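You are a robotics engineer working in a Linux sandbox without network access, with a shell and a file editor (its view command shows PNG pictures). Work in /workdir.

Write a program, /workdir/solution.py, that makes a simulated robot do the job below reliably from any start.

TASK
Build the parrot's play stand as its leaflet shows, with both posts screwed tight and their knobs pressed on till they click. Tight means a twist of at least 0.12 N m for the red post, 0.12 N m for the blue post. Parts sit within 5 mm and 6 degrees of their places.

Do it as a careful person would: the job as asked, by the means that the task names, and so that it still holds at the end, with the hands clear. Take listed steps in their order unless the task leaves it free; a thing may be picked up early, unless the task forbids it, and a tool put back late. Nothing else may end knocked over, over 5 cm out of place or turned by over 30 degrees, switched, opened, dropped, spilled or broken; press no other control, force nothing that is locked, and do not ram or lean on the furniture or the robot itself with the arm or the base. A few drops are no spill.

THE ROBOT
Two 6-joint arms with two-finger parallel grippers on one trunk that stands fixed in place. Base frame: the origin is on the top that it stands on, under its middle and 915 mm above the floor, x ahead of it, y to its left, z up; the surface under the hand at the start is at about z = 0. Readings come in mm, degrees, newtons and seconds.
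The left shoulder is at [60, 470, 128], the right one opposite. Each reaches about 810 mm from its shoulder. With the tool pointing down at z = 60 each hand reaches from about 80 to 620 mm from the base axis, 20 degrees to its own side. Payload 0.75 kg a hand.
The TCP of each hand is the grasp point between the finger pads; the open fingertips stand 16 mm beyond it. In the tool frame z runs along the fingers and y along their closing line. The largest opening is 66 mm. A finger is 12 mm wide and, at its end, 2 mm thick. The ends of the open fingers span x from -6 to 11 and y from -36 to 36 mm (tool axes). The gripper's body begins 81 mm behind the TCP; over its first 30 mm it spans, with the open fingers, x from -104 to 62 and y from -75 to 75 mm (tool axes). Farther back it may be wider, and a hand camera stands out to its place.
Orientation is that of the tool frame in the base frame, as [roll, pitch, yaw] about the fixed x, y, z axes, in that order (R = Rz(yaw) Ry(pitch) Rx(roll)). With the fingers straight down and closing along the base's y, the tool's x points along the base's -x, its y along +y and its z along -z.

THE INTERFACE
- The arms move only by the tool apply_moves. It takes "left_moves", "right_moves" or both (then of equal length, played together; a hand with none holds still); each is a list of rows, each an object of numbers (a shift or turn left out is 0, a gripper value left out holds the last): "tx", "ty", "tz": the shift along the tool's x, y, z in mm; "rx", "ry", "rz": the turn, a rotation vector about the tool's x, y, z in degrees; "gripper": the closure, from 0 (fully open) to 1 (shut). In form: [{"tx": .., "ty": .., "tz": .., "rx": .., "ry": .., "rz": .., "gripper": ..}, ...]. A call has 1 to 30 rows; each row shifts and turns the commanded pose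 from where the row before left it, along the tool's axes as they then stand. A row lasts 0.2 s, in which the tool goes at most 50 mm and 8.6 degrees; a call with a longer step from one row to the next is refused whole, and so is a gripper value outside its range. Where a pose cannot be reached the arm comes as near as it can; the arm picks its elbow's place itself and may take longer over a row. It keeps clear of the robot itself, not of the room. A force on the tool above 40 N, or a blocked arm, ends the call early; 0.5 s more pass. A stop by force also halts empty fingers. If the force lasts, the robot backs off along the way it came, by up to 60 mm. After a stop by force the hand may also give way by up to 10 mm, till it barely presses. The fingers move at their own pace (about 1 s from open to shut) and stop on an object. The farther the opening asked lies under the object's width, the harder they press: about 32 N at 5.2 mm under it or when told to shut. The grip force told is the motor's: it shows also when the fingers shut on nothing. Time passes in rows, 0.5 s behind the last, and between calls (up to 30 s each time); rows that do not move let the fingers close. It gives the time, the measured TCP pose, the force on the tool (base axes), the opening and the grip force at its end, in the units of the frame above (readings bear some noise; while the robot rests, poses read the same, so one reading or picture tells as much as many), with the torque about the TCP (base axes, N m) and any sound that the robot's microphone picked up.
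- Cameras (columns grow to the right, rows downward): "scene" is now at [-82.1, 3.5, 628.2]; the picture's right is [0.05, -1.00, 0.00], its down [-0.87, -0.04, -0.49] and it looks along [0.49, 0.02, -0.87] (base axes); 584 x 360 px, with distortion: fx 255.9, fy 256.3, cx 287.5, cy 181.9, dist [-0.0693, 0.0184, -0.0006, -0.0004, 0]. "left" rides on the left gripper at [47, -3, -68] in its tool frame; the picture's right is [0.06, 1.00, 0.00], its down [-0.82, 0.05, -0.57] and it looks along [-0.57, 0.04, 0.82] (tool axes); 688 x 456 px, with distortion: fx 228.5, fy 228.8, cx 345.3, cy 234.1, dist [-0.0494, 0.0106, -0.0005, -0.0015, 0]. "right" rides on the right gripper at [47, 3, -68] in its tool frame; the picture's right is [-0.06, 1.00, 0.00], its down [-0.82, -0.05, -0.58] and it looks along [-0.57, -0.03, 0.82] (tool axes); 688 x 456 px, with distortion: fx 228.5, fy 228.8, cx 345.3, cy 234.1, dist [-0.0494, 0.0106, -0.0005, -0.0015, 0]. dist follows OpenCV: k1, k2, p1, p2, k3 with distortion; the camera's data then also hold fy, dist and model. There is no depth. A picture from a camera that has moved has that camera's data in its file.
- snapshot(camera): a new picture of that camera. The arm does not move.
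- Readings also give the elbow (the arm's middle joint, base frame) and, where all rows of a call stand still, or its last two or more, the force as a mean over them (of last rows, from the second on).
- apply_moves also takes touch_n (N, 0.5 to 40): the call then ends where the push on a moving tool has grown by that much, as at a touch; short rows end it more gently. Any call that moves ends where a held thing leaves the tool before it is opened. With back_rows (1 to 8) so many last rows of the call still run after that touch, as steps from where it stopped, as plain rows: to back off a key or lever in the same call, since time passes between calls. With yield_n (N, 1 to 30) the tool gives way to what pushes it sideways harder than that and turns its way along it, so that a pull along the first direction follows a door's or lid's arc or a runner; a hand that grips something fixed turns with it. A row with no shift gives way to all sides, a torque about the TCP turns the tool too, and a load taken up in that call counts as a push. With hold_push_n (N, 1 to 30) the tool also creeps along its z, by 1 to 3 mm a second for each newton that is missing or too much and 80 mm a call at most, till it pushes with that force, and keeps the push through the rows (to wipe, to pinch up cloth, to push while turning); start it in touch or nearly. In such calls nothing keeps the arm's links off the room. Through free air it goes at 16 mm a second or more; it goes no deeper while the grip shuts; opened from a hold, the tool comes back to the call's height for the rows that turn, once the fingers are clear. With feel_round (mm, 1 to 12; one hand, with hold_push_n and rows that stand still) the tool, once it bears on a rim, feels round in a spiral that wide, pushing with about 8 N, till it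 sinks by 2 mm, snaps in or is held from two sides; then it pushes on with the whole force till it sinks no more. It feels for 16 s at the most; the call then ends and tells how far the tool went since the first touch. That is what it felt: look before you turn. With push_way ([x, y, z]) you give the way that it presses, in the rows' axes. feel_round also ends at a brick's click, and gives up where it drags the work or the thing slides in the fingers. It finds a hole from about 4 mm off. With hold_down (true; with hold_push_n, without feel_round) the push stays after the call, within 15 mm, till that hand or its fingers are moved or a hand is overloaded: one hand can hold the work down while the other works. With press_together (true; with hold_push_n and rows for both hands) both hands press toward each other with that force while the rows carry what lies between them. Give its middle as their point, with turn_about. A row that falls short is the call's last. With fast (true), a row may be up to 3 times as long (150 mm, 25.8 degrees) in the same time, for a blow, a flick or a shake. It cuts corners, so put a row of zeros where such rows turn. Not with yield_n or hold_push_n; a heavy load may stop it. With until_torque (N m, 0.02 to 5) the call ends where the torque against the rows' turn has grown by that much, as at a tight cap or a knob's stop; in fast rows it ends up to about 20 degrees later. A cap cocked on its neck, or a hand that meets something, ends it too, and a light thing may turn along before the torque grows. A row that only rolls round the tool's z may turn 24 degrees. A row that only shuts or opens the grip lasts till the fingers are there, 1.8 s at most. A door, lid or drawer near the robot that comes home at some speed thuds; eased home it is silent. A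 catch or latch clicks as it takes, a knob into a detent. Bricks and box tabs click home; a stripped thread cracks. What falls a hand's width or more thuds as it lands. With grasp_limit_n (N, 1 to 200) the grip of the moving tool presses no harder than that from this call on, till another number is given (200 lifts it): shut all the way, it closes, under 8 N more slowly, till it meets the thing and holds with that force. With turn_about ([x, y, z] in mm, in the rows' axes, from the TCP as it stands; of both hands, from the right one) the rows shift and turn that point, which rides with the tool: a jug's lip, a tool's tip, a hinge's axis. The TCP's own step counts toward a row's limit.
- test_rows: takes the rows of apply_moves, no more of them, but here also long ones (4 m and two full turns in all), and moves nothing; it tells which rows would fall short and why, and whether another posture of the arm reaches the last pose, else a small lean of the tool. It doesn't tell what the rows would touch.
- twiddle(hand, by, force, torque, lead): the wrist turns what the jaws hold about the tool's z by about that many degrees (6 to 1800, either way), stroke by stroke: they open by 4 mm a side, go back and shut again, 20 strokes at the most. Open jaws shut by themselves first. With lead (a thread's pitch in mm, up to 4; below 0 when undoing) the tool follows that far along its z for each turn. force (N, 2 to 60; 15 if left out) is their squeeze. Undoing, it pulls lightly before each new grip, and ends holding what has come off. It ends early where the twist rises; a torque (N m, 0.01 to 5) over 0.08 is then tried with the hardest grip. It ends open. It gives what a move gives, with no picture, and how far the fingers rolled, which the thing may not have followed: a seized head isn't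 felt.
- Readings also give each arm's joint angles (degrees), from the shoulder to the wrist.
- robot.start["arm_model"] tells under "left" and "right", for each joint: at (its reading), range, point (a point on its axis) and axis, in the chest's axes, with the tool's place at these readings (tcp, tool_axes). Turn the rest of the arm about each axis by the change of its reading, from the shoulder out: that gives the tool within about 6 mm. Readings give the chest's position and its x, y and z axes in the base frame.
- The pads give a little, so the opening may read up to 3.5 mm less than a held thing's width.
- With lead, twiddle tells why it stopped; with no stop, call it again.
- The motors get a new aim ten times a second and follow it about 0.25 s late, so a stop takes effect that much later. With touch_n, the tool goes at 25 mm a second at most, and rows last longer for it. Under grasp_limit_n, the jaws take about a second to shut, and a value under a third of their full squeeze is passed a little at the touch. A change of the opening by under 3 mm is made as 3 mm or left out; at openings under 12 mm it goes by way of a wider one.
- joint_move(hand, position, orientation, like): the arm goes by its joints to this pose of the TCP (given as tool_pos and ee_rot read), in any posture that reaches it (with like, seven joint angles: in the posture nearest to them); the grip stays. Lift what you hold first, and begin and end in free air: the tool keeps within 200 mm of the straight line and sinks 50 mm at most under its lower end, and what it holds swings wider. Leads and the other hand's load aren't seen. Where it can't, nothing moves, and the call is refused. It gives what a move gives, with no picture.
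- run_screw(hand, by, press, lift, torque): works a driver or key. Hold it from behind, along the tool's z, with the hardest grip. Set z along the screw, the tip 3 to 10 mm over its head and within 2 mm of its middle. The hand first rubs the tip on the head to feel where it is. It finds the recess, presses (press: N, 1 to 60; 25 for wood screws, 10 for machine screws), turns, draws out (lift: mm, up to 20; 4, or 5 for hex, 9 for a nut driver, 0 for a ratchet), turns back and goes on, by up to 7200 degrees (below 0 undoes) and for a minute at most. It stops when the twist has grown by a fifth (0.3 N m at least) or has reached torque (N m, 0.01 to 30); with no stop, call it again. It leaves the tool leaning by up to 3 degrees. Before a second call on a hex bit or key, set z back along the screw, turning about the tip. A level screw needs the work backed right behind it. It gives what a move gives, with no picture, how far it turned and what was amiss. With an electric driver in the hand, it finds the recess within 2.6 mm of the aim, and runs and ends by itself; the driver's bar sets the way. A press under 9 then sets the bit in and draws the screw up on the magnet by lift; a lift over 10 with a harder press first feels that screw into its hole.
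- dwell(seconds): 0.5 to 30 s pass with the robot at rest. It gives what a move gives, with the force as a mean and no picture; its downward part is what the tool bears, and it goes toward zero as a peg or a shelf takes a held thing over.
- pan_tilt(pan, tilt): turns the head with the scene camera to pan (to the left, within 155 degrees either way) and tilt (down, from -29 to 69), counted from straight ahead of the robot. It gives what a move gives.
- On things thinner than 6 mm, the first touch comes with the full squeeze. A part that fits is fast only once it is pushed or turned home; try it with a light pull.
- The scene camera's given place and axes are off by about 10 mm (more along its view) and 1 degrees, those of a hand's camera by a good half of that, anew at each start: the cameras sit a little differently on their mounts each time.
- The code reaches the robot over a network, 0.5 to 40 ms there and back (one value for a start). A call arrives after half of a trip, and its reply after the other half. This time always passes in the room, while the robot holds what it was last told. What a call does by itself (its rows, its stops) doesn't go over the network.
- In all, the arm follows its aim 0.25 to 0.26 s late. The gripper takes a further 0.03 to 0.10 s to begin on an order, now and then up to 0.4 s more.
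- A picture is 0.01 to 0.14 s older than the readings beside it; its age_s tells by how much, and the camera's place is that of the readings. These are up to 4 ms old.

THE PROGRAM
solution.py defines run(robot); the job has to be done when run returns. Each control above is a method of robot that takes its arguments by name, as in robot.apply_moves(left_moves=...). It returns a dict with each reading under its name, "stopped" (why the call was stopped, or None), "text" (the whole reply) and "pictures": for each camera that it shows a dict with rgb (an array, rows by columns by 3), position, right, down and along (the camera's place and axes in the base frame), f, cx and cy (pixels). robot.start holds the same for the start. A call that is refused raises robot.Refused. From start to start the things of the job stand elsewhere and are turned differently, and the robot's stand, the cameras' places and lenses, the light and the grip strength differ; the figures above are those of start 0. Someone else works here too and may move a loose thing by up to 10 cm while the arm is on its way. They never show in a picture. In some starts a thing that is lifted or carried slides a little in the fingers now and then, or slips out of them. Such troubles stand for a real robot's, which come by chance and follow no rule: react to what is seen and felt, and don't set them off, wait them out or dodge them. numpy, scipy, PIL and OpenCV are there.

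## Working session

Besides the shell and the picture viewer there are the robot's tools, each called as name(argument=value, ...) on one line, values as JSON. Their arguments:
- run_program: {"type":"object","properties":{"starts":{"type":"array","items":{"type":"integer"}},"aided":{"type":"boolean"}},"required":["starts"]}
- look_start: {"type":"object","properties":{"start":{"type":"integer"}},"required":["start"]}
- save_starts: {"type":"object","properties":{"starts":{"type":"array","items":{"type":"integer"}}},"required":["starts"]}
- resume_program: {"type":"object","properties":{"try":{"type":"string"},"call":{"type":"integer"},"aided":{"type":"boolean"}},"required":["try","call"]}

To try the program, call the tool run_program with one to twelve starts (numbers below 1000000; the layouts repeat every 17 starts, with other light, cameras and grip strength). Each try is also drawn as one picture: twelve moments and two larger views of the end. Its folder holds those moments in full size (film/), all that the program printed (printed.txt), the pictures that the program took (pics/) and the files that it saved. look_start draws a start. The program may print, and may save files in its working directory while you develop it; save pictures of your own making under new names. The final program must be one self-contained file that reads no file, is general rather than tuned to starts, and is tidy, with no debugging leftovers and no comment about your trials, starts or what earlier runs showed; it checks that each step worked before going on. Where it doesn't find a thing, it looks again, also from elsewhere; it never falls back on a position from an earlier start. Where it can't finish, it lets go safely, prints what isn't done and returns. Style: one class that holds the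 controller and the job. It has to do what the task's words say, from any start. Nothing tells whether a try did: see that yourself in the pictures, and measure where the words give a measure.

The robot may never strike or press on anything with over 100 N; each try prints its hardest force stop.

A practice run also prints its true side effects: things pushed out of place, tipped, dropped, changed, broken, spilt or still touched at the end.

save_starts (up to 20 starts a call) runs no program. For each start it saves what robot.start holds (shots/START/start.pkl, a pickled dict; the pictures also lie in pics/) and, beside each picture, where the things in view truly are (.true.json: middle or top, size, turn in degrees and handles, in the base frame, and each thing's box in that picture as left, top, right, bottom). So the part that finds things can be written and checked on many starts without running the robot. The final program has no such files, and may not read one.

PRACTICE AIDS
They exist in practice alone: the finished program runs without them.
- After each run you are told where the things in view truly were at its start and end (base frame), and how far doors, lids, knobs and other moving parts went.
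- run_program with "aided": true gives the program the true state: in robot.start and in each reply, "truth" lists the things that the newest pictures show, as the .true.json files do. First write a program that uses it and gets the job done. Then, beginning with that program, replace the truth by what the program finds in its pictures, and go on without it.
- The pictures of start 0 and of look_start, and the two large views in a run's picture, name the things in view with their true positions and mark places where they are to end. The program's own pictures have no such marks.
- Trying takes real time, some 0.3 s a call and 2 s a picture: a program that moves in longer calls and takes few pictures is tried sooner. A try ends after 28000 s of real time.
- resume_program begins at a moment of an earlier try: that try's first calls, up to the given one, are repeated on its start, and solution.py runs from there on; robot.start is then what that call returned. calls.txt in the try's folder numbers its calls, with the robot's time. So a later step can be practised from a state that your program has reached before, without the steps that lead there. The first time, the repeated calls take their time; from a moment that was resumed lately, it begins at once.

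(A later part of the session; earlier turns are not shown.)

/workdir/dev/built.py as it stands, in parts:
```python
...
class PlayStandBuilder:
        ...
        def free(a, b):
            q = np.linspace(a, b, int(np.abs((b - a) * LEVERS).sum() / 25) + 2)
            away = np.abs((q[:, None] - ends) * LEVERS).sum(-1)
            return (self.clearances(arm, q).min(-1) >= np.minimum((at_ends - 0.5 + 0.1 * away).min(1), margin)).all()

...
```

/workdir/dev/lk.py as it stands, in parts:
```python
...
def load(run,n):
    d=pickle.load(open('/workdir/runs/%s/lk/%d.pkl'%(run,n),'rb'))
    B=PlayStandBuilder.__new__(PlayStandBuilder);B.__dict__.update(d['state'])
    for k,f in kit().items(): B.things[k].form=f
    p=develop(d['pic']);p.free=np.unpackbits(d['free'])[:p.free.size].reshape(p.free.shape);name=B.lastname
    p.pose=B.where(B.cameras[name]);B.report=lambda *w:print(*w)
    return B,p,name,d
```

```bash
cd /workdir && cat src/j_job.py; cat dev/hooks.py dev/core.py dev/build.py dev/sum.py dev/ov.py dev/lk.py
```

```text
    # ------------------------------------------------------------ screwing

    def roll(self, arm, by, pace=23.0, **options):
        """Turns the last joint alone, and tells why it stopped early if it did."""
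        count = min(int(abs(by) / pace) + 1, 30)
        arm.aim = arm.aim @ about(2, by)
        if self.note(self.robot.apply_moves(**{arm.hand + '_moves': [{'rz': by / count}] * count}, **options)):
            self.guess_aim(arm)
        return self.reading['stopped']

    def twist(self, arm, post, by, pace, torque):
        """Grips the post from above and turns it; tells whether the twist rose by torque."""
        def grasp():
            tool = self.where(arm.tool)
            return pose(apply(self.where(post), SCREW_HOLD[:3, 3]), align(tool[:3, 2], -Z) @ tool[:3, :3])

        self.steer(arm, arm.tool, grasp, 1.2)
        self.grip(arm, 0, grasp_limit_n=200)
        if not -6 < arm.opening - post.style.width < 3:
            raise Trouble(f'the fingers have missed the {post.name}')
        before = arm.q[5]
        stopped = self.roll(arm, by, pace, until_torque=torque)
        self.report('twist', torque, arm.q[5] - before, self.reading[arm.hand + '_torque'][2], bool(stopped), gap(post.seat, post.place)[2])
        self.grip(arm, 40)
        self.loosen(post, (0.1, 0.1, 1.5, 0.3, 0.3, 0))
        self.loosen(self.base, (1.5, 1.5, 0, 0, 0, 0.7))
        if stopped and 'torque' not in stopped:
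            raise Trouble(stopped)
        return bool(stopped)

    def screw(self, post):
        """Screws a post that stands in its hole down till it is tight."""
        def height():
            return gap(post.seat, post.place)[2]

        rise = gap(self.seat_of(post), self.where(post))[2]
        self.put(post, shifted(post.seat, rise * Z), (0.3, 0.3, 1.5, 0.5, 0.5, 0), self.base)
        held = ANY_YAW @ SCREW_HOLD
        ways = np.vstack([np.stack([held @ pose(away), held], 1) for away in (-70 * Z, 40 * X - 25 * Z, -40 * X - 25 * Z)])
        costs = {hand: self.rate(arm, self.where(post) @ ways, 40)[0] for hand, arm in self.arms.items()}
        arm = self.arms[min(HANDS, key=lambda hand: costs[hand].min())]
        near, on = ways[costs[arm.hand].argmin()]
        if costs[arm.hand].min() == np.inf:
            raise Trouble(f'no hand can turn the {post.name}')
        self.report('screw', arm.hand, costs[arm.hand].min(), near[:3, 3])
        self.park(self.other(arm))
        arm.closure = 1 - 40 / OPEN
        self.reach(arm, self.where(post) @ near)
        self.steer(arm, arm.tool, lambda: self.where(post) @ near, 4.0, 2)
        self.expect_free(self.glide(arm, self.where(post) @ on, 8.0))
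        for stroke in range(8):
            self.expect_free(self.roll(arm, -150 - arm.q[5]))
            if self.twist(arm, post, 300, 23 if height() > 3 else 10, 0.1):
                self.expect_free(self.roll(arm, np.clip(arm.q[5], -150, 90) - arm.q[5] - 1))
                post.fast = (self.twist(arm, post, 28, 4, 0.17) or self.twist(arm, post, 22, 4, 0.13)) and height() < 2
                if post.fast:
                    break
        self.look(arm.hand)
        self.report('height', gap(post.seat, post.place))
        self.expect_free(self.roll(arm, self.joints_to(arm, self.where(post) @ on)[5] - self.posture(arm)[5]))
        self.expect_free(self.glide(arm, self.where(post) @ near))
        if not post.fast:
            raise Trouble(f'the {post.name} does not get tight')

    # ------------------------------------------------------------ pressing

    def bear(self, arm, force):
        """Makes the tool push down with about that force, by commanding each joint as far as it will trail."""
        tool, points, axes = links(arm.hand, arm.q)
        load = burdens(arm.hand, arm.q)
        extra = (cross(apply(tool, 16 * Z) - points, -force / 1000 * Z) * axes).sum(1)
        lead = np.clip(extra / 0.5, -1, 1)
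        aim = links(arm.hand, arm.q + (arm.trail * np.c_[load - extra, lead, lead * np.abs(load - extra)]).sum(1))[0]
        return self.command(arm, [*between(arm.aim, aim, 3), aim, aim])

    def press(self, knob):
        """Presses a knob that stands on its pin down with the fingertips, till it clicks."""
        def over(height):
            return shifted(pose(self.where(knob)[:3, 3]) @ tool, height * Z)

        tools = np.array([hold_at(27 * Z, lean, depth=16) @ pose(-min(lean / 2.5, 4) * X) for lean in (0, 10, 20, 30)])
        tools = (ANY_YAW @ tools[:, None]).reshape(-1, 4, 4)
        ways = np.stack([shifted(tools, self.where(knob)[:3, 3] + height * Z) for height in (25, 4)], 1)
        costs = {hand: self.rate(arm, ways, 8)[0] + angle_between(tools[:, :3, 2], -Z) / 12 for hand, arm in self.arms.items()}
        arm = self.arms[min(HANDS, key=lambda hand: costs[hand].min())]
        tool = tools[costs[arm.hand].argmin()]
        if costs[arm.hand].min() == np.inf:
            raise Trouble(f'no hand can press the {knob.name}')
        self.report('press', arm.hand, costs[arm.hand].min(), angle_between(tool[:3, 2], -Z))
        self.park(self.other(arm))
        self.grip(arm, 8)
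        self.reach(arm, over(25))
        self.steer(arm, arm.tool, lambda: over(25), 4.0, 1)
        self.expect_free(self.glide(arm, over(6), 5.0))
        self.steer(arm, arm.tool, lambda: over(5), 1.2)
        self.expect_free(self.glide(arm, over(-3), 3.0, free=False))
        for force in (10, 17, 24, 30, 36):
            if self.clicked or self.bear(arm, force):
                break
            self.report('bear', force, self.reading[arm.hand + '_contact_force'], gap(over(0), self.where(arm.tool)))
        knob.fast = self.clicked
        self.expect_free(self.glide(arm, over(25), 5.0, free=False))
        self.loosen(knob, (0.5, 0.5, 2, 0, 0, 0))
        self.loosen(self.base, (1.5, 1.5, 0, 0, 0, 0.7))
        self.look(arm.hand)
        self.report('knob at', gap(knob.seat, knob.place))
        if not knob.fast:
            raise Trouble(f'the {knob.name} does not click')

    # ------------------------------------------------------------ the job

    def draw_back(self, arm):
        """Gets a hand clear of whatever it is close to, with what it holds."""
        if arm.held:
            now = self.offsets(arm, arm.held, self.seat_of(arm.held))
            over_seat = length(gap(self.seat_of(arm.held), self.where(arm.held))[:2]) < 15
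            self.lift(arm, max(25, over_seat * (arm.held.style.rims[0] + 15 - now.height)))
        elif self.clearances(arm, self.posture(arm)).min() < 12:
            self.grip(arm, arm.opening + 17 * (arm.closure > 0.95))
            for distance in (70, 35):
                if leeway(self.joints_to(arm, self.where(arm.tool) @ pose(-distance * Z)) - arm.errors[:6]) > 0:
                    return self.back_off(arm, distance)

    def confirm(self, thing):
        """Makes sure where a thing is: by a look at where it was, or else by a search."""
        spot = apply(self.where(thing), thing.form.middle)[:2]
        free = [arm for arm in self.arms.values() if not arm.held and thing.found]
        for arm in sorted(free, key=lambda arm: length(SHOULDERS[arm.hand][:2] - spot)):
            self.park(self.other(arm))
            picture = self.view(arm, spot)
            if picture:
                self.loosen(thing, (1.5, 1.5, 0, 0, 0, turnable(thing.form, thing.place)))
                self.look(arm.hand, picture)
                if thing.share > 0.5 and thing.shown > 10:
                    return
        self.search(thing, spot)

    def recover(self, thing, regrip):
        """Gets the hands clear after trouble with a part, and makes sure where things are."""
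        self.watching = False
        for arm in self.arms.values():
            self.draw_back(arm)
        self.confirm(self.base)
        if not self.holder(thing):
            self.confirm(thing)
        elif regrip:
            self.put_aside(self.holder(thing))

    def check_on_parts(self):
        """Looks over the table for loose parts that are no longer where they were."""
        self.look('scene')
        self.report('scene', ' '.join('%s:%d/%d' % (t.name[0] + t.name.split()[-1][0], 100 * t.share, t.shown) for t in self.known()))

    def install(self, thing):
        """Puts a part in its place and makes it fast, starting over after each trouble."""
        for attempt in range(6):
            try:
                if attempt or not thing.found:
                    self.recover(thing, regrip=attempt % 2 == 0)
                if not self.is_seated(thing):
                    if not self.holder(thing):
                        self.check_on_parts()
                        self.fetch(thing)
                    self.clicked = False
                    self.bring(self.holder(thing))
                if not thing.fast:
                    (self.screw if thing.kind == 'post' else self.press)(thing)
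                self.checkpoint('DONE ' + thing.name)
                return
            except (Trouble, self.robot.Refused) as trouble:
                self.report('TROUBLE', trouble)
                self.checkpoint('trouble')
        if not self.is_seated(thing):
            raise Trouble(f'the {thing.name} could not be put in its place')

    def inspect(self):
        """Looks the stand over with both hands; a part that neither sees in its place counts as lost."""
        shares = {}
        for arm in self.arms.values():
            self.park(self.other(arm))
            picture = self.view(arm, self.where(self.base)[:2, 3], 450)
            if picture:
                self.look(arm.hand, picture)
                for thing in self.known():
                    if thing.shown > 15:
                        shares[thing.name] = max(thing.share, shares.get(thing.name, 0))
        self.report('inspect', {name: round(float(share), 2) for name, share in shares.items()})
        for name, share in shares.items():
            self.things[name].found = share > 0.25

    def left_to_do(self):
        return [thing for thing in map(self.things.get, seats()) if not (self.is_seated(thing) and thing.fast)]

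    def build(self):
        self.survey()
        self.checkpoint('survey')
        for thing in self.left_to_do():
            self.install(thing)
        self.inspect()
        for thing in self.left_to_do():
            self.install(thing)

    def finish(self):
        """Leaves nothing in the hands, takes them out of the way and says what is not done."""
        for arm in self.arms.values():
            try:
                self.draw_back(arm)
                if arm.held:
                    self.put_aside(arm)
                self.park(arm)
            except (Trouble, self.robot.Refused) as trouble:
                print(trouble)
        names = [thing.name for thing in self.left_to_do()]
        print('Not done: ' + ', '.join(names) if names else 'The play stand is built.')

    def run(self):
        try:
            self.build()
        except (Trouble, self.robot.Refused) as trouble:
            print(f'Giving up: {trouble}')
        self.finish()
"""Dev wrapper: logs calls, saves overlays and checkpoints."""
from core import *
import built,traceback
class Spy:
    def __init__(s,robot,B): s.r=robot;s.B=B;s.start=robot.start;s.Refused=robot.Refused;s.calls=0;s.seen={};s.last=robot.start;s.truth=robot.start.get('truth')
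    def __getattr__(s,name):
        f=getattr(s.r,name)
        def g(**kw):
            s.calls+=1;r=f(**kw)
            if r.get('truth'):
                s.truth=r['truth']
                held=[a.held.kind for a in s.B.arms.values() if a.held] if hasattr(s.B,'arms') else []
                for t in s.truth:
                    c=np.array(t['centre']);old=s.seen.setdefault(t['name'],[])
                    if not any(length(c-o)<4.5 for o in old):
                        if s.calls>16 and not any(h in t['name'] for h in held): s.B.report('   TRUTH',t['name'],c,t['yaw'],t['tilt'])
                        old.append(c)
            if name not in('snapshot','test_rows'):
                s.last=r;extra=[l for l in r['text'].split('\n') if l and not l.startswith(('left_','right_','clock','chest','head','stops so far')) and 'joints allow' not in l]
                if extra: s.B.report('   TEXT',name,' | '.join(extra))
            return r
        return g
class Dev(PlayStandBuilder):
    keep=True
    def __init__(s,robot,resume=None):
        s.out=open('out.txt','w');s.t0=time.time();s.n=0;s.moves=[];s.verbose=True
        os.makedirs('ov',exist_ok=True);os.makedirs('lk',exist_ok=True);os.makedirs('cp',exist_ok=True)
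        if resume:
            d=pickle.load(open(resume,'rb'));s.__dict__.update(d['state']);s.robot=Spy(robot,s);s.robot.calls=d['calls'];s.reading=robot.start
            for n,f in kit().items(): s.things[n].form=f
        else: super().__init__(Spy(robot,s))
    def report(s,*w):
        print('%4d %5.0f'%(s.robot.calls,s.reading.get('clock',0)),*[round(x,2) if isinstance(x,float) else x for x in w],file=s.out,flush=True)
    def dump(s,path,picture):
        forms={t.name:t.form for t in s.things.values()}
        for t in s.things.values(): t.form=None
        st={k:v for k,v in s.__dict__.items() if k not in('out','robot','t0','reading','moves','lastdata')}
        pickle.dump(dict(state=st,pic=s.lastdata,free=np.packbits(picture.free),truth=s.robot.truth),open(path,'wb'))
        for t in s.things.values(): t.form=forms[t.name]
    def take_picture(s,name,data=None):
        s.lastdata=data or s.robot.snapshot(camera=name)['pictures'][name];s.lastname=name
        return super().take_picture(name,s.lastdata)
    def checkpoint(s,tag=''):
        st={k:v for k,v in s.__dict__.items() if k not in('out','robot','t0','reading','moves','lastdata')}
        pickle.dump(dict(state=st,calls=s.robot.calls),open('cp/%d.pkl'%s.robot.calls,'wb'));s.report('CHECKPOINT',tag,'real %.0f'%(time.time()-s.t0))
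    def look(s,name,picture=None):
        cam=s.cameras[name];picture=picture or s.take_picture(name);p0=s.where(cam)
        if s.keep: s.dump('lk/%d.pkl'%s.robot.calls,picture)
        super().look(name,picture)
        if s.verbose: s.report('  look',name,gap(p0,s.where(cam)),' '.join('%s:%d/%d'%(t.name[0]+t.name.split()[-1][0],100*t.share,t.shown) for t in s.known() if t.shown>(5 if s.verbose==2 else 20) and (s.verbose==2 or t is s.base or t.parent or t.share<.4)))
        cv2.imwrite('ov/%04d_%s.jpg'%(s.robot.calls,name),overlay(s,picture,name,1.5,label='%d %s'%(s.robot.calls,name)),[cv2.IMWRITE_JPEG_QUALITY,90])
        return picture
    def track(s,arm,postures,free=True,**o):
        q0=arm.q.copy();r=super().track(arm,postures,free,**o)
        s.moves.append((arm.hand,q0,[s.as_told(arm,q) for q in postures[-4:]],arm.q.copy(),free,r,len(postures),s.robot.calls))
        return r
    def errors(s):
        if not s.robot.truth: return
        TR=truth_poses(s.robot.truth);o=[]
        for t in s.known():
            c=[v for k,v in TR.items() if k==t.name or t.name[-1].isdigit() and k[:3]==t.name[:3]]
            if c: P=s.where(t);Q=min(c,key=lambda Q:length(Q[:3,3]-P[:3,3]));o.append('%s %s'%(t.name,(P[:3,3]-Q[:3,3]).round().astype(int)))
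        s.report('ERR',' '.join(o))
    def guarded(s,f):
        try: f()
        except Exception: s.report(traceback.format_exc());print(traceback.format_exc()[-400:])
        pickle.dump(s.moves,open('moves.pkl','wb'));s.report('END real %.0f'%(time.time()-s.t0))
import sys,os,pickle,json,time
sys.path.insert(0,'/workdir/dev')
if not os.environ.get('NOBUILD'):
    from build import build; build()
from built import *
np.set_printoptions(precision=2,suppress=True,linewidth=170)
def overlay(B,pic,name,scale=1.5,crop=None,label=None):
    im=cv2.resize(np.clip(pic.rgb,0,255).astype(np.uint8)[:,:,::-1],None,fx=scale,fy=scale,interpolation=cv2.INTER_CUBIC)
    sp=np.vstack([B.arm_spheres(a) for h,a in B.arms.items() if h!=name])
    if B.known():
        m=visible_marks(pic,[(t.form,B.where(t)) for t in B.known()],sp)
        if len(m.points):
            g=np.maximum(0.4*length(m.slopes),1);off,f=find_edges(pic,m,2*g)
            for p,ok in zip(m.pixels,f&(np.abs(off)<1.1*g)):
                cv2.circle(im,tuple(np.rint(((p+.5)*scale-.5)*16).astype(int)),15,(0,255,0) if ok else (255,0,255),-1,cv2.LINE_AA,4)
    if crop: im=im[int(crop[1]*scale):int(crop[3]*scale),int(crop[0]*scale):int(crop[2]*scale)].copy()
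    if label: cv2.putText(im,label,(5,20),0,0.6,(0,255,255),2)
    return im
def tile(ims,cols,out='/workdir/dev/c.png'):
    h=max(i.shape[0] for i in ims);w=max(i.shape[1] for i in ims)
    ims=[cv2.copyMakeBorder(i,0,h-i.shape[0],0,w-i.shape[1],0) for i in ims]
    while len(ims)%cols: ims.append(ims[0]*0)
    cv2.imwrite(out,np.vstack([np.hstack(ims[i:i+cols]) for i in range(0,len(ims),cols)]))
def truth_poses(truth):
    out={};n={}
    for t in truth:
        k=t['name'].replace('play stand ','').replace(' chew','').replace('ladder ','').replace('treat ','');x,y,z=t['centre']
        if k in('side','rung','cup'): n[k]=n.get(k,0)+1;k+=' %d'%n[k]
        out[k]=flat(x,y,12.3 if 'rung' in k else t['foot_top_z'][0],t['yaw']+(90 if 'rung' in k else 0))
    return out
import glob
def build():
    s=''.join(open(f).read() for f in sorted(glob.glob('/workdir/src/[a-z]_*.py')))
    open('/workdir/dev/built.py','w').write(s)
    return s
if __name__=='__main__': build()
import sys,re,glob
for run in sys.argv[1:]:
  for d in sorted(glob.glob('/workdir/runs/'+run+'*')):
    L=open(d+'/out.txt').read().split('\n');print('==',d[14:],[l for l in L if 'END' in l][-1:])
    o=[];aims=rims=last=0
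    for l in L:
        if ' aim ' in l: aims+=1
        if ' rim ' in l: rims+=1
        if 'DONE' in l:
            n=int(l.split()[0]);o.append('%s %d(a%d r%d)'%(''.join(w[0] if k==0 else w[:2] for k,w in enumerate(l.split('DONE ')[1].split(' real')[0].split())),n-last,aims,rims));last=n;aims=rims=0
    print(' '.join(o))
    k=0
    for l in L:
        if ('TROUBLE' in l or 'Error' in l or 'inspect' in l and False or 'TEXT' in l and 'torque grew' not in l and 'snap' not in l or 'TRUTH' in l and 'base' not in l and 'post' not in l) and k<int(__import__('os').environ.get('K',14)): print(l[:150]);k+=1
import sys,glob,cv2,numpy as np,os
os.environ['NOBUILD']='1'
sys.path.insert(0,'/workdir/dev')
from core import tile
d=sys.argv[1] if not sys.argv[1].isdigit() or len(sys.argv[1])==3 and sys.argv[1][0]=='0' and False else None
a=sys.argv[1:]
run=sorted(glob.glob('/workdir/runs/*'))[-1]
if '_' in a[0]: run='/workdir/runs/'+a.pop(0)
crop=None;sc=0.7
ims=[]
for x in a:
    if x.startswith('c='): crop=[int(v) for v in x[2:].split(',')];continue
    if x.startswith('s='): sc=float(x[2:]);continue
    for f in sorted(glob.glob(run+'/ov/%04d_*.jpg'%int(x))):
        im=cv2.imread(f)
        if crop: im=im[crop[1]:crop[3],crop[0]:crop[2]].copy();cv2.putText(im,x,(5,20),0,0.6,(0,255,255),2)
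        ims.append(cv2.resize(im,None,fx=sc,fy=sc,interpolation=cv2.INTER_AREA if sc<1 else cv2.INTER_CUBIC))
tile(ims,max(1,min(len(ims),int(1500/ims[0].shape[1]))))
from core import *
import hooks
def load(run,n):
    d=pickle.load(open('/workdir/runs/%s/lk/%d.pkl'%(run,n),'rb'))
    B=PlayStandBuilder.__new__(PlayStandBuilder);B.__dict__.update(d['state'])
    for k,f in kit().items(): B.things[k].form=f
    p=develop(d['pic']);p.free=np.unpackbits(d['free'])[:p.free.size].reshape(p.free.shape);name=B.lastname
    p.pose=B.where(B.cameras[name]);B.report=lambda *w:print(*w)
    return B,p,name,d
```

```bash
cd /workdir && ls runs | tail -8; ls runs/039_start4; ls runs/039_start4/pics | head -20; ls runs/039_start4/pics | wc -l; head -30 runs/039_start4/calls.txt | cut -c1-150; awk '{print $3}' runs/039_start4/calls.txt | cut -d'(' -f1 | sort | uniq -c | sort -rn | head; tail -3 runs/039_start4/out.txt | cut -c1-200; du -sh runs/*  | sort -h | tail -5
```

```text
034_start1
035_start1
036_start0
036_start12
036_start2
036_start4
039_start2
039_start4
calls.txt
cp
film
film.png
lk
moves.pkl
out.txt
ov
pics
printed.txt
solution.py
000_left.json
000_left.png
000_right.json
000_right.png
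000_scene.json
000_scene.png
006_scene.json
006_scene.png
008_left.json
008_left.png
011_left.json
011_left.png
015_right.json
015_right.png
017_right.json
017_right.png
020_scene.json
020_scene.png
023_left.json
023_left.png
1618
1 0.8 s joint_move
2 2.7 s apply_moves
3 3.5 s joint_move
4 5.8 s apply_moves
5 5.8 s snapshot
6 10.1 s apply_moves
7 10.1 s snapshot
8 13.6 s apply_moves
9 13.6 s snapshot
10 17.0 s apply_moves
11 19.8 s apply_moves
12 19.8 s snapshot
13 23.0 s apply_moves
14 23.0 s snapshot
15 25.7 s apply_moves
16 25.7 s snapshot
17 33.1 s apply_moves
18 33.1 s snapshot
19 35.2 s apply_moves
20 35.2 s snapshot
21 37.5 s apply_moves
22 37.5 s snapshot
23 39.4 s apply_moves
24 40.9 s apply_moves
25 40.9 s snapshot
26 48.3 s apply_moves
27 49.4 s apply_moves
28 49.4 s snapshot
29 54.9 s apply_moves
30 54.9 s snapshot
   1424 s
1423  1360   look right [-0.16 -0.71  0.92  0.08 -0.02  0.1 ] bb:61/238 bp:90/38 bk:93/29 yr:62/28 gr:44/29 pp:84/106 s1:40/63 s2:45/60 r1:93/64 r2:98/64 r3:87/66 r4:50/66 c1:58/51 c2:85/42
1423  1360 inspect {'base': 0.75, 'red post': 0.92, 'blue post': 0.9, 'red knob': 0.88, 'yellow ring': 0.77, 'green ring': 0.84, 'perch': 0.85, 'side 1': 0.6, 'side 2': 0.62, 'rung 1': 0.94, 'rung 2':
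1424  1363 END real 2495
129M	runs/034_start1
170M	runs/035_start1
654M	runs/039_start2
950M	runs/036_start4
1.4G	runs/039_start4
```

```bash
cd /workdir && K=6 python3 dev/sum.py 039 | cut -c1-400; awk '/DONE rung 1/{f=1} f{print} /DONE rung 2/{exit}' runs/039_start4/out.txt | grep -v ' look ' | cut -c1-130 | head -50
```

```text
== 039_start2 [' 766  1011 END real 1400']
rpo 90(a2 r2) bpo 77(a4 r2) yri 48(a4 r3) gri 50(a6 r3) p 36(a3 r3) rkn 49(a4 r3) bkn 60(a6 r2) s1 94(a13 r11) s2 30(a2 r2) r1 28(a3 r2) r2 32(a4 r2) r3 25(a3 r2) r4 25(a3 r2) c1 21(a2 r2)
 497   588 TROUBLE the side 1 has not stayed in its place
 535   638    TRUTH perch tray [262. 209.  11.] -86.0 0
 536   638    TRUTH cocoa packet [511. -34.  10.] -98.0 0
 537   643    TRUTH ladder tray [ 326. -415.    9.] -86.0 0
 596   712    TRUTH jar candle [ 580. -377.   73.] -90.0 0
 689   823    TRUTH treat cup [12. 93. 17.] -115.0 0
== 039_start4 ['1424  1363 END real 2495']
rpo 89(a3 r2) bpo 72(a2 r2) yri 46(a5 r3) gri 48(a4 r3) p 42(a4 r3) rkn 49(a3 r3) bkn 50(a4 r2) s1 430(a78 r46) s2 327(a70 r29) r1 35(a6 r2) r2 82(a19 r13) r3 32(a5 r2) r4 30(a3 r2) c1 26(a2 r2) c2 59(a4 r2)
 608   653 TROUBLE the side 1 does not go in
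 612   662 TROUBLE the side 1 cannot be put there as it is held
 846   851    TRUTH perch tray [273. 207.  11.] -89.0 0
1077  1002 TROUBLE the side 2 does not go in
1082  1010    TRUTH ladder tray [ 317. -398.    9.] -84.0 0
1268  1179    TRUTH ladder rung [ 233. -154.   83.] -101.0 87
1188  1092 CHECKPOINT DONE rung 1 real 2090
1189  1092 scene bb:65/250 rp:83/22 bp:12/16 rk:97/26 bk:93/21 yr:77/34 gr:51/14 pp:73/89 s1:84/74 s2:91/64 r1:67/35 r2:59/26 r3:6
1189  1092 way rung 2 0.2 right [ 2.5  0.  10. ]
1191  1095   miss [ 5.78 -4.37  5.91 -4.36 -0.15  0.4  -3.35] 7.34
1193  1096   miss [ 1.67 -1.67  1.48 -1.68  0.13 -0.07 -0.45] 2.36
1195  1098   miss [ 2.46 -1.21  2.08 -1.24 -0.09  0.01 -0.01] 2.74
1197  1100   miss [ 2.03 -2.15  2.11 -2.15  0.5   0.59 -0.23] 3.01
1199  1101   miss [ 2.38 -2.14  2.54 -2.14  1.24  0.8  -0.17] 3.32
1200  1102 gripped rung 2 13.5 31.4
1202  1104 in hand [-1.3  -0.11  1.41  1.67 -0.17 -0.26]
1204  1107 CHECKPOINT hover real 2109
1205  1107   aim [-1.41 -3.57 -2.24  0.47  1.62  8.77 15.26] 3.84
1207  1110   aim [ 0.46  0.08  0.57  0.85  0.25  0.03 12.44] 1.02
1209  1112   aim [ 0.59 -0.82  0.56 -0.83 -0.73  1.21  4.32] 1.01
1211  1113 rim [ 1.67 -0.01  1.58  1.04 -0.8   4.44 -2.6 ] 0.75
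1213  1118 rim [ 0.59 -0.43 -0.15  0.49 -2.32  8.46 -7.17] -0.88
1215  1119   aim [ 1.2  -3.61  0.21 -2.58 -1.97  8.96 11.12] 3.81
1217  1122   aim [ 0.12 -1.72  0.23 -0.97  0.28 -0.11 11.79] 1.73
1219  1124   aim [1.45 0.85 1.4  0.61 0.39 0.93 4.27] 1.68
1221  1125 rim [ 1.58 -0.6   1.66  0.97  0.46  3.3  -3.59] -0.97
1223  1130 rim [ 2.04 -0.81  1.31  0.06  0.85  7.89 -5.17] 1.04
1225  1131   aim [ 2.4  -0.68  1.53  0.25  1.28  7.91 12.94] 2.49
1227  1134   aim [-0.17 -2.08  0.03 -0.72  0.14 -0.03 11.25] 2.09
1229  1135   aim [ 1.63 -0.05  1.7   0.46  0.39  0.71  6.29] 1.76
1231  1137 rim [ 2.52 -0.37  2.45  0.27  0.02  3.56 -1.03] 1.74
1233  1141 rim [ 0.31  0.42  0.07  0.2  -0.53  4.08 -3.58] -0.47
1235  1145 rim [ 0.35  0.29 -0.25  2.88 -0.26  8.51 -6.4 ] 0.17
1237  1147   aim [-1.17 -5.04 -1.73 -1.5  -0.3   8.44  9.64] 5.18
1239  1149   aim [-0.66 -1.83 -0.52 -0.81  0.26  0.44 10.95] 1.94
1241  1151   aim [ 0.61 -1.26  0.68 -0.69 -0.14  1.1   4.89] 1.4
1243  1152 rim [ 1.   -0.85  0.98  0.84  0.46  4.37 -3.62] -0.17
1245  1157 rim [ 1.7  -1.23  0.91  0.4   0.89  8.63 -6.18] 0.6
1247  1158   aim [ 3.68 -1.43  2.74  0.23  1.08  8.98 10.12] 3.94
1249  1161   aim [ 0.03 -1.47  0.14 -0.71 -0.04  0.42  8.83] 1.47
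1251  1162 rim [ 0.56  0.01  0.7   2.21 -0.52  3.69 -4.15] -1.34
1253  1166 rim [-3.5  -0.01 -4.31  0.71  0.29  8.27 -5.8 ] 0.64
1255  1168   aim [ -8.19  -4.75 -11.04   3.52   1.74  16.38   6.71] 11.59
1257  1172   aim [-5.75 -1.78 -5.91 -2.57 -0.73 -1.17 11.74] 6.44
1259  1173   aim [ 4.37 -2.63  4.17 -3.88  0.02  0.14  3.92] 5.7
1261  1175   aim [0.28 0.55 0.19 0.33 1.62 1.85 5.11] 0.61
1263  1176   aim [ 0.13 -1.55  0.16 -1.36 -0.17  0.02  5.49] 1.55
1265  1178 rim [ 0.18 -0.52  0.22 -0.24 -0.8   0.68 -3.52] -3.08
1267  1179 rim [ 2.07 -0.23  2.11  0.03  0.34 -0.59 -2.39] -1.97
1268  1179    TRUTH ladder rung [ 233. -154.   83.] -101.0 87
1270  1182 left at [1.15 0.01 0.11 0.52 0.63 0.4 ] 0.89 73.88
1270  1182 CHECKPOINT DONE rung 2 real 2260
```

```bash
cd /workdir && python3 dev/ov.py 039_start4 s=1.0 c=200,100,900,600 1209 1213 1223 1265
```

```text
(no output)
```

View /workdir/dev/c.png

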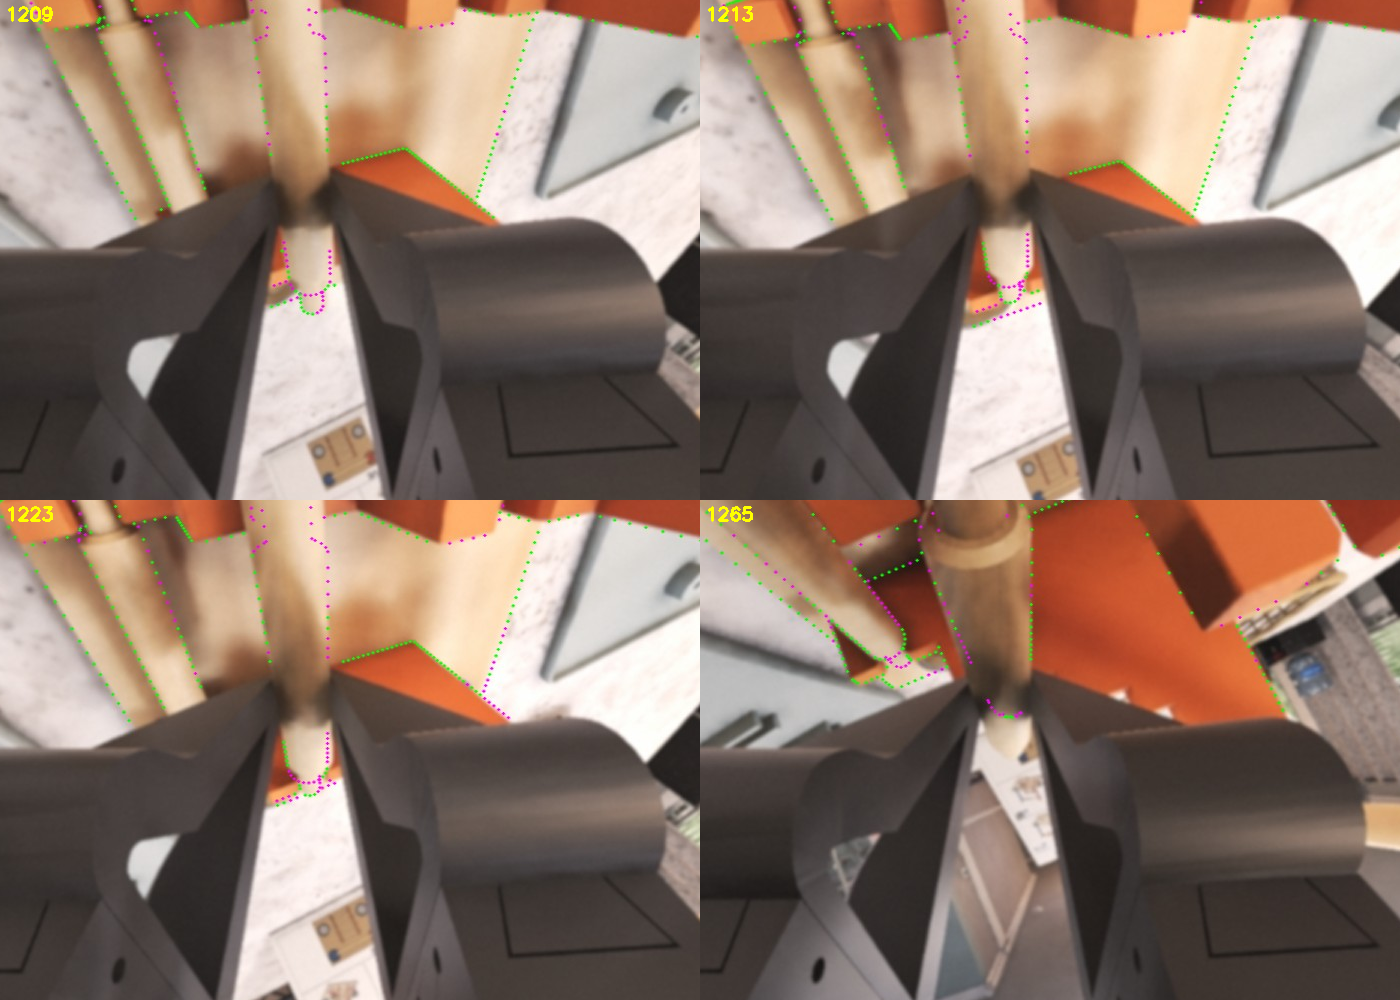

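```bash
cd /workdir && python3 dev/ov.py 039_start4 s=1.6 c=280,0,720,200 1202 1204 1209 1211 1213 1223 1233 1251
```

```text
(no output)
```

View /workdir/dev/c.png

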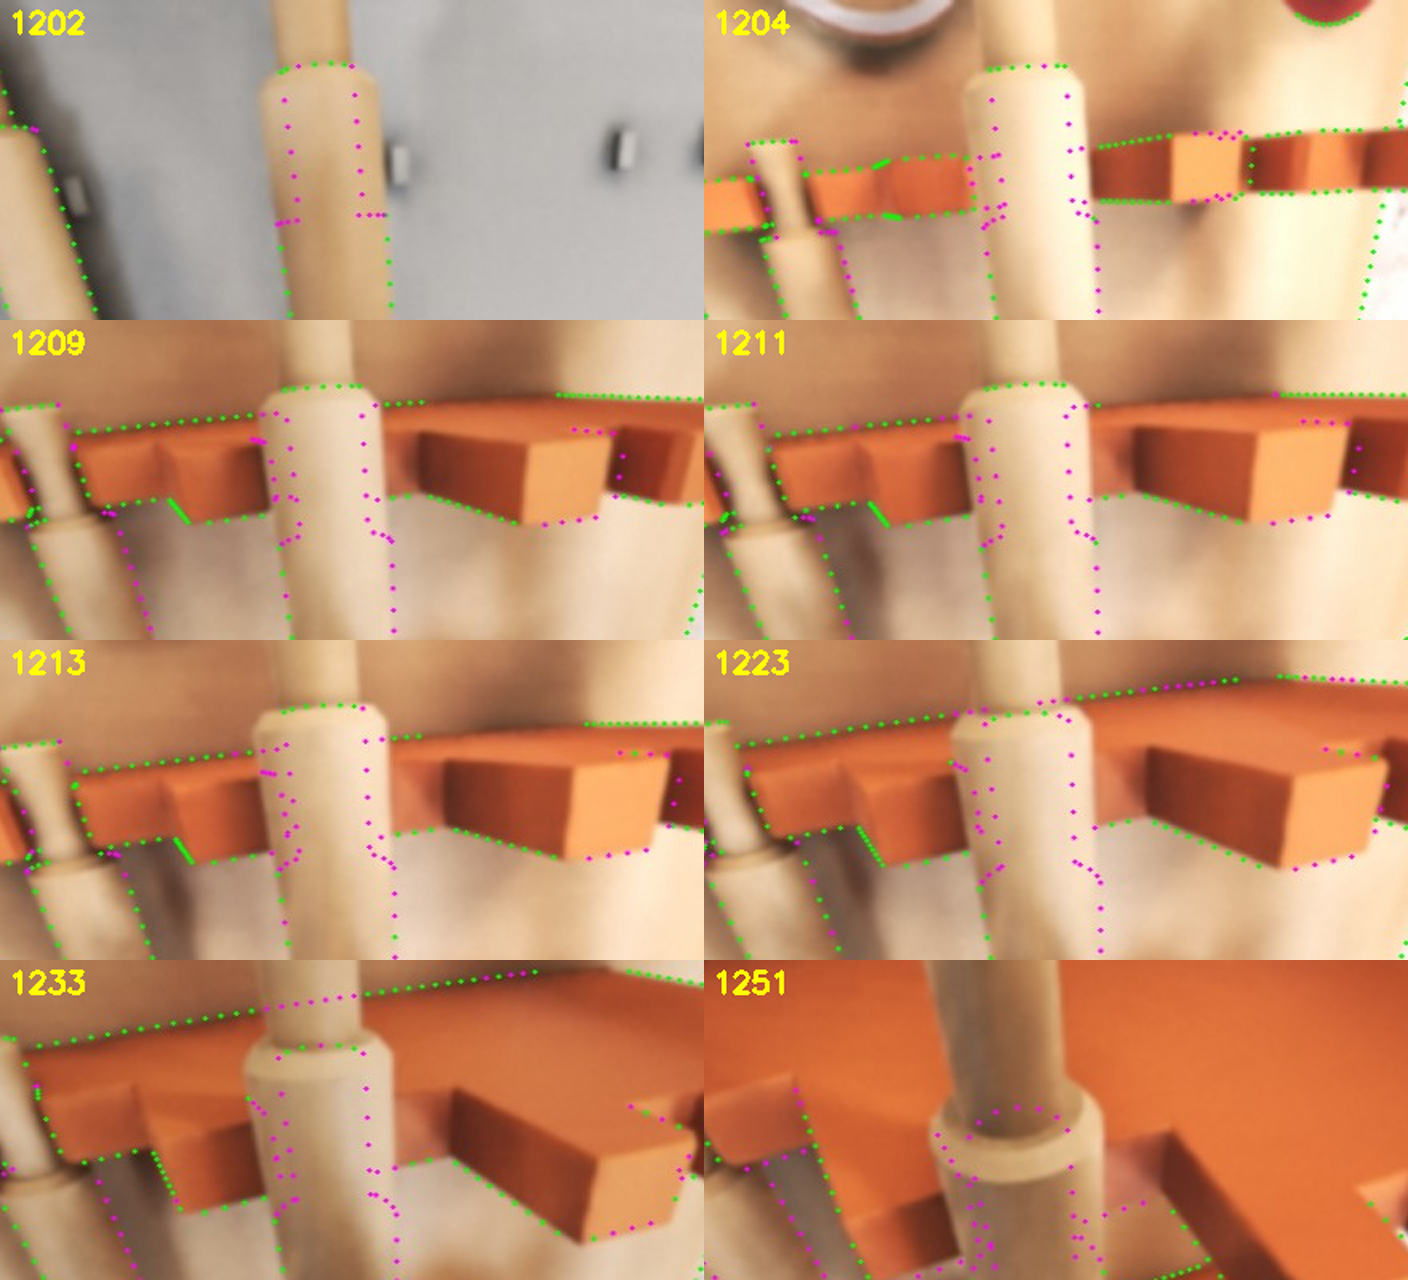

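```bash
cd /workdir && grep -n 'rung' runs/039_start4/out.txt | head -14 | cut -c1-140; grep -E '^(1189|1191|1193|1195|1197|1199|1202|1204) ' runs/039_start4/out.txt | grep -E 'look|scene' | cut -c1-200; python3 dev/ov.py 039_start4 s=0.7 14 16 1191 1199
```

```text
25:  12    20   cand rung 1 right 1.0 [ 246.  -316.    12.3] 0.8 82
26:  12    20   cand rung 2 right 0.71 [ 270.  -370.    12.3] 0.55 85
27:  12    20   cand rung 2 right 0.56 [ 296.  -368.    12.3] 0.31 80
33:  14    23   cand rung 3 right 1.0 [ 254.  -436.    12.3] 0.95 87
34:  14    23   cand rung 4 right 0.99 [ 264.  -494.    12.3] 0.98 88
1156:1154  1059 way rung 1 0.22 right [ 2.5  0.  10. ]
1167:1166  1075 gripped rung 1 13.5 31.1
1190:1188  1092 CHECKPOINT DONE rung 1 real 2090
1193:1189  1092 way rung 2 0.2 right [ 2.5  0.  10. ]
1204:1200  1102 gripped rung 2 13.5 31.4
1273:1268  1179    TRUTH ladder rung [ 233. -154.   83.] -101.0 87
1276:1270  1182 CHECKPOINT DONE rung 2 real 2260
1279:1271  1182 way rung 3 0.14 right [ 2.5  0.  10. ]
1290:1282  1194 gripped rung 3 13.5 30.8
1189  1092   look scene [-0.05  0.11  0.   -0.01 -0.   -0.  ] bb:65/250 rp:83/22 rk:97/26 bk:93/21 yr:77/34 pp:73/89 s1:84/74 s2:91/64 r1:67/35
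1189  1092 scene bb:65/250 rp:83/22 bp:12/16 rk:97/26 bk:93/21 yr:77/34 gr:51/14 pp:73/89 s1:84/74 s2:91/64 r1:67/35 r2:59/26 r3:68/43 r4:61/43 c1:86/34 c2:67/35
1191  1095   look right [ 0.65 -0.04 -1.35 -0.25  0.   -0.14] bb:73/23
1193  1096   look right [ 0.08  0.1  -0.14 -0.04  0.05 -0.05] bb:77/27
1195  1098   look right [-0.22 -0.22 -0.13 -0.04  0.04  0.02] r2:37/101
1197  1100   look right [0.13 0.27 0.15 0.04 0.01 0.02] r2:36/101
1199  1101   look right [-0.04 -0.14  0.01 -0.04  0.02  0.02] r2:36/104
1202  1104   look right [-0.14  0.76 -0.59 -0.05 -0.04 -0.03] bb:65/29 r2:43/81
1204  1107   look right [-0.91 -2.81 -0.23  0.23 -0.38  0.22] bb:75/80 s1:73/149 s2:81/21 r1:68/56 r2:39/77
```

View /workdir/dev/c.png

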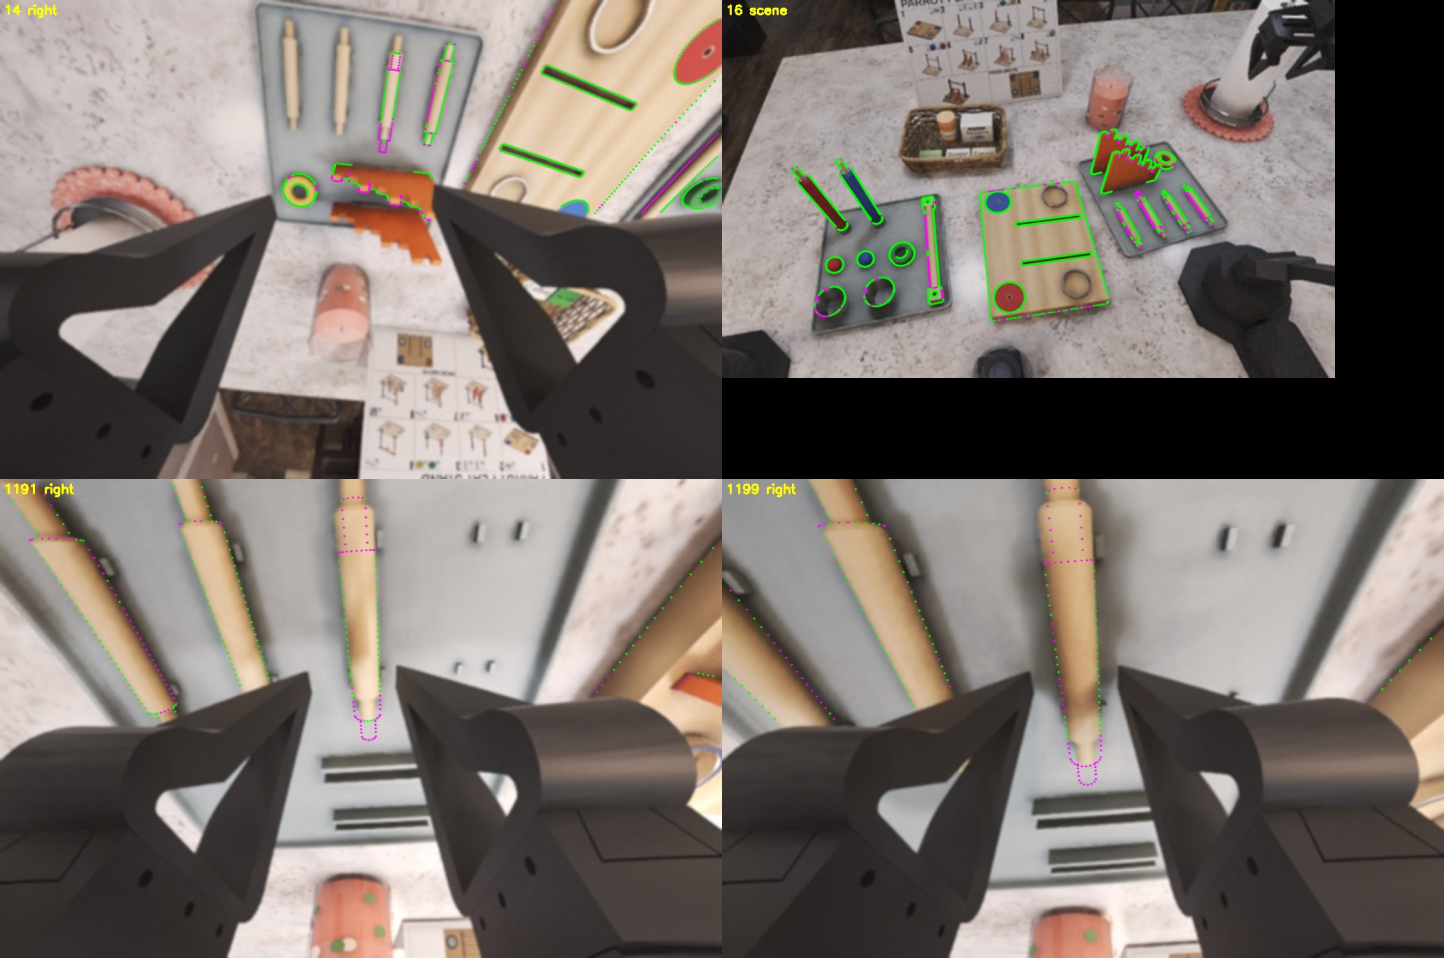

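```bash
cd /workdir && cat > dev/ac.py <<'E'
import pickle,sys,numpy as np
np.set_printoptions(precision=2,suppress=True,linewidth=170)
for run in sys.argv[1:]:
    M=pickle.load(open('/workdir/runs/%s/moves.pkl'%run,'rb'))
    for hand in('left','right'):
        m=[x for x in M if x[0]==hand]
        r=np.array([x[2][-1]-x[3] for x in m]);d=np.array([x[2][-1]-x[1] for x in m]);free=np.array([x[4] and not x[5] for x in m])
        small=(np.abs(d).max(1)<3)&free
        pair=small[1:]&free[:-1]
        print(run,hand,len(m),pair.sum())
        for j in range(6):
            mv=np.abs(d[:,j])>0.1
            p=pair&mv[1:]&mv[:-1]
            s=small&mv
            print('  J%d n=%3d std %.2f lag1 %.2f  signed short %.2f'%(j+1,p.sum(),r[s,j].std(),np.corrcoef(r[1:][p,j],r[:-1][p,j])[0,1] if p.sum()>5 else 0,(r[s,j]*np.sign(d[s,j])).mean()), 'idle std %.2f'%r[small&~mv,j].std())
E
python3 dev/ac.py 039_start4 039_start2
```

```text
039_start4 left 107 23
  J1 n=  4 std 0.08 lag1 0.00  signed short 0.02 idle std 0.04
  J2 n= 18 std 0.21 lag1 0.61  signed short 0.04 idle std 0.05
  J3 n=  5 std 0.37 lag1 0.00  signed short -0.03 idle std 0.14
  J4 n= 20 std 0.23 lag1 0.52  signed short 0.05 idle std 0.09
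  J5 n= 20 std 0.27 lag1 0.61  signed short -0.01 idle std 0.18
  J6 n= 13 std 0.39 lag1 0.68  signed short 0.15 idle std 0.22
039_start4 right 353 156
  J1 n= 11 std 0.23 lag1 0.18  signed short 0.19 idle std 0.23
  J2 n= 47 std 0.28 lag1 0.81  signed short 0.09 idle std 0.07
  J3 n= 11 std 0.68 lag1 0.91  signed short 0.28 idle std 0.13
  J4 n=142 std 0.30 lag1 0.36  signed short -0.06 idle std 0.30
  J5 n=117 std 0.33 lag1 0.75  signed short 0.04 idle std 0.18
  J6 n=112 std 0.42 lag1 0.53  signed short -0.28 idle std 0.24
039_start2 left 97 17
  J1 n=  5 std 0.07 lag1 0.00  signed short 0.03 idle std 0.12
  J2 n= 11 std 0.22 lag1 -0.04  signed short -0.00 idle std 0.08
  J3 n=  5 std 0.32 lag1 0.00  signed short -0.05 idle std 0.21
  J4 n= 15 std 0.21 lag1 0.31  signed short 0.09 idle std 0.00
  J5 n= 16 std 0.27 lag1 0.12  signed short 0.05 idle std 0.00
  J6 n=  9 std 0.33 lag1 0.65  signed short 0.07 idle std 0.04
039_start2 right 182 44
  J1 n=  1 std 0.08 lag1 0.00  signed short 0.01 idle std 0.09
  J2 n= 19 std 0.14 lag1 0.73  signed short 0.03 idle std 0.04
  J3 n=  1 std 0.28 lag1 0.00  signed short -0.05 idle std 0.05
  J4 n= 32 std 0.26 lag1 0.16  signed short 0.04 idle std 0.08
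  J5 n= 42 std 0.23 lag1 0.56  signed short 0.09 idle std 0.07
  J6 n= 25 std 0.29 lag1 0.40  signed short -0.05 idle std 0.28
```

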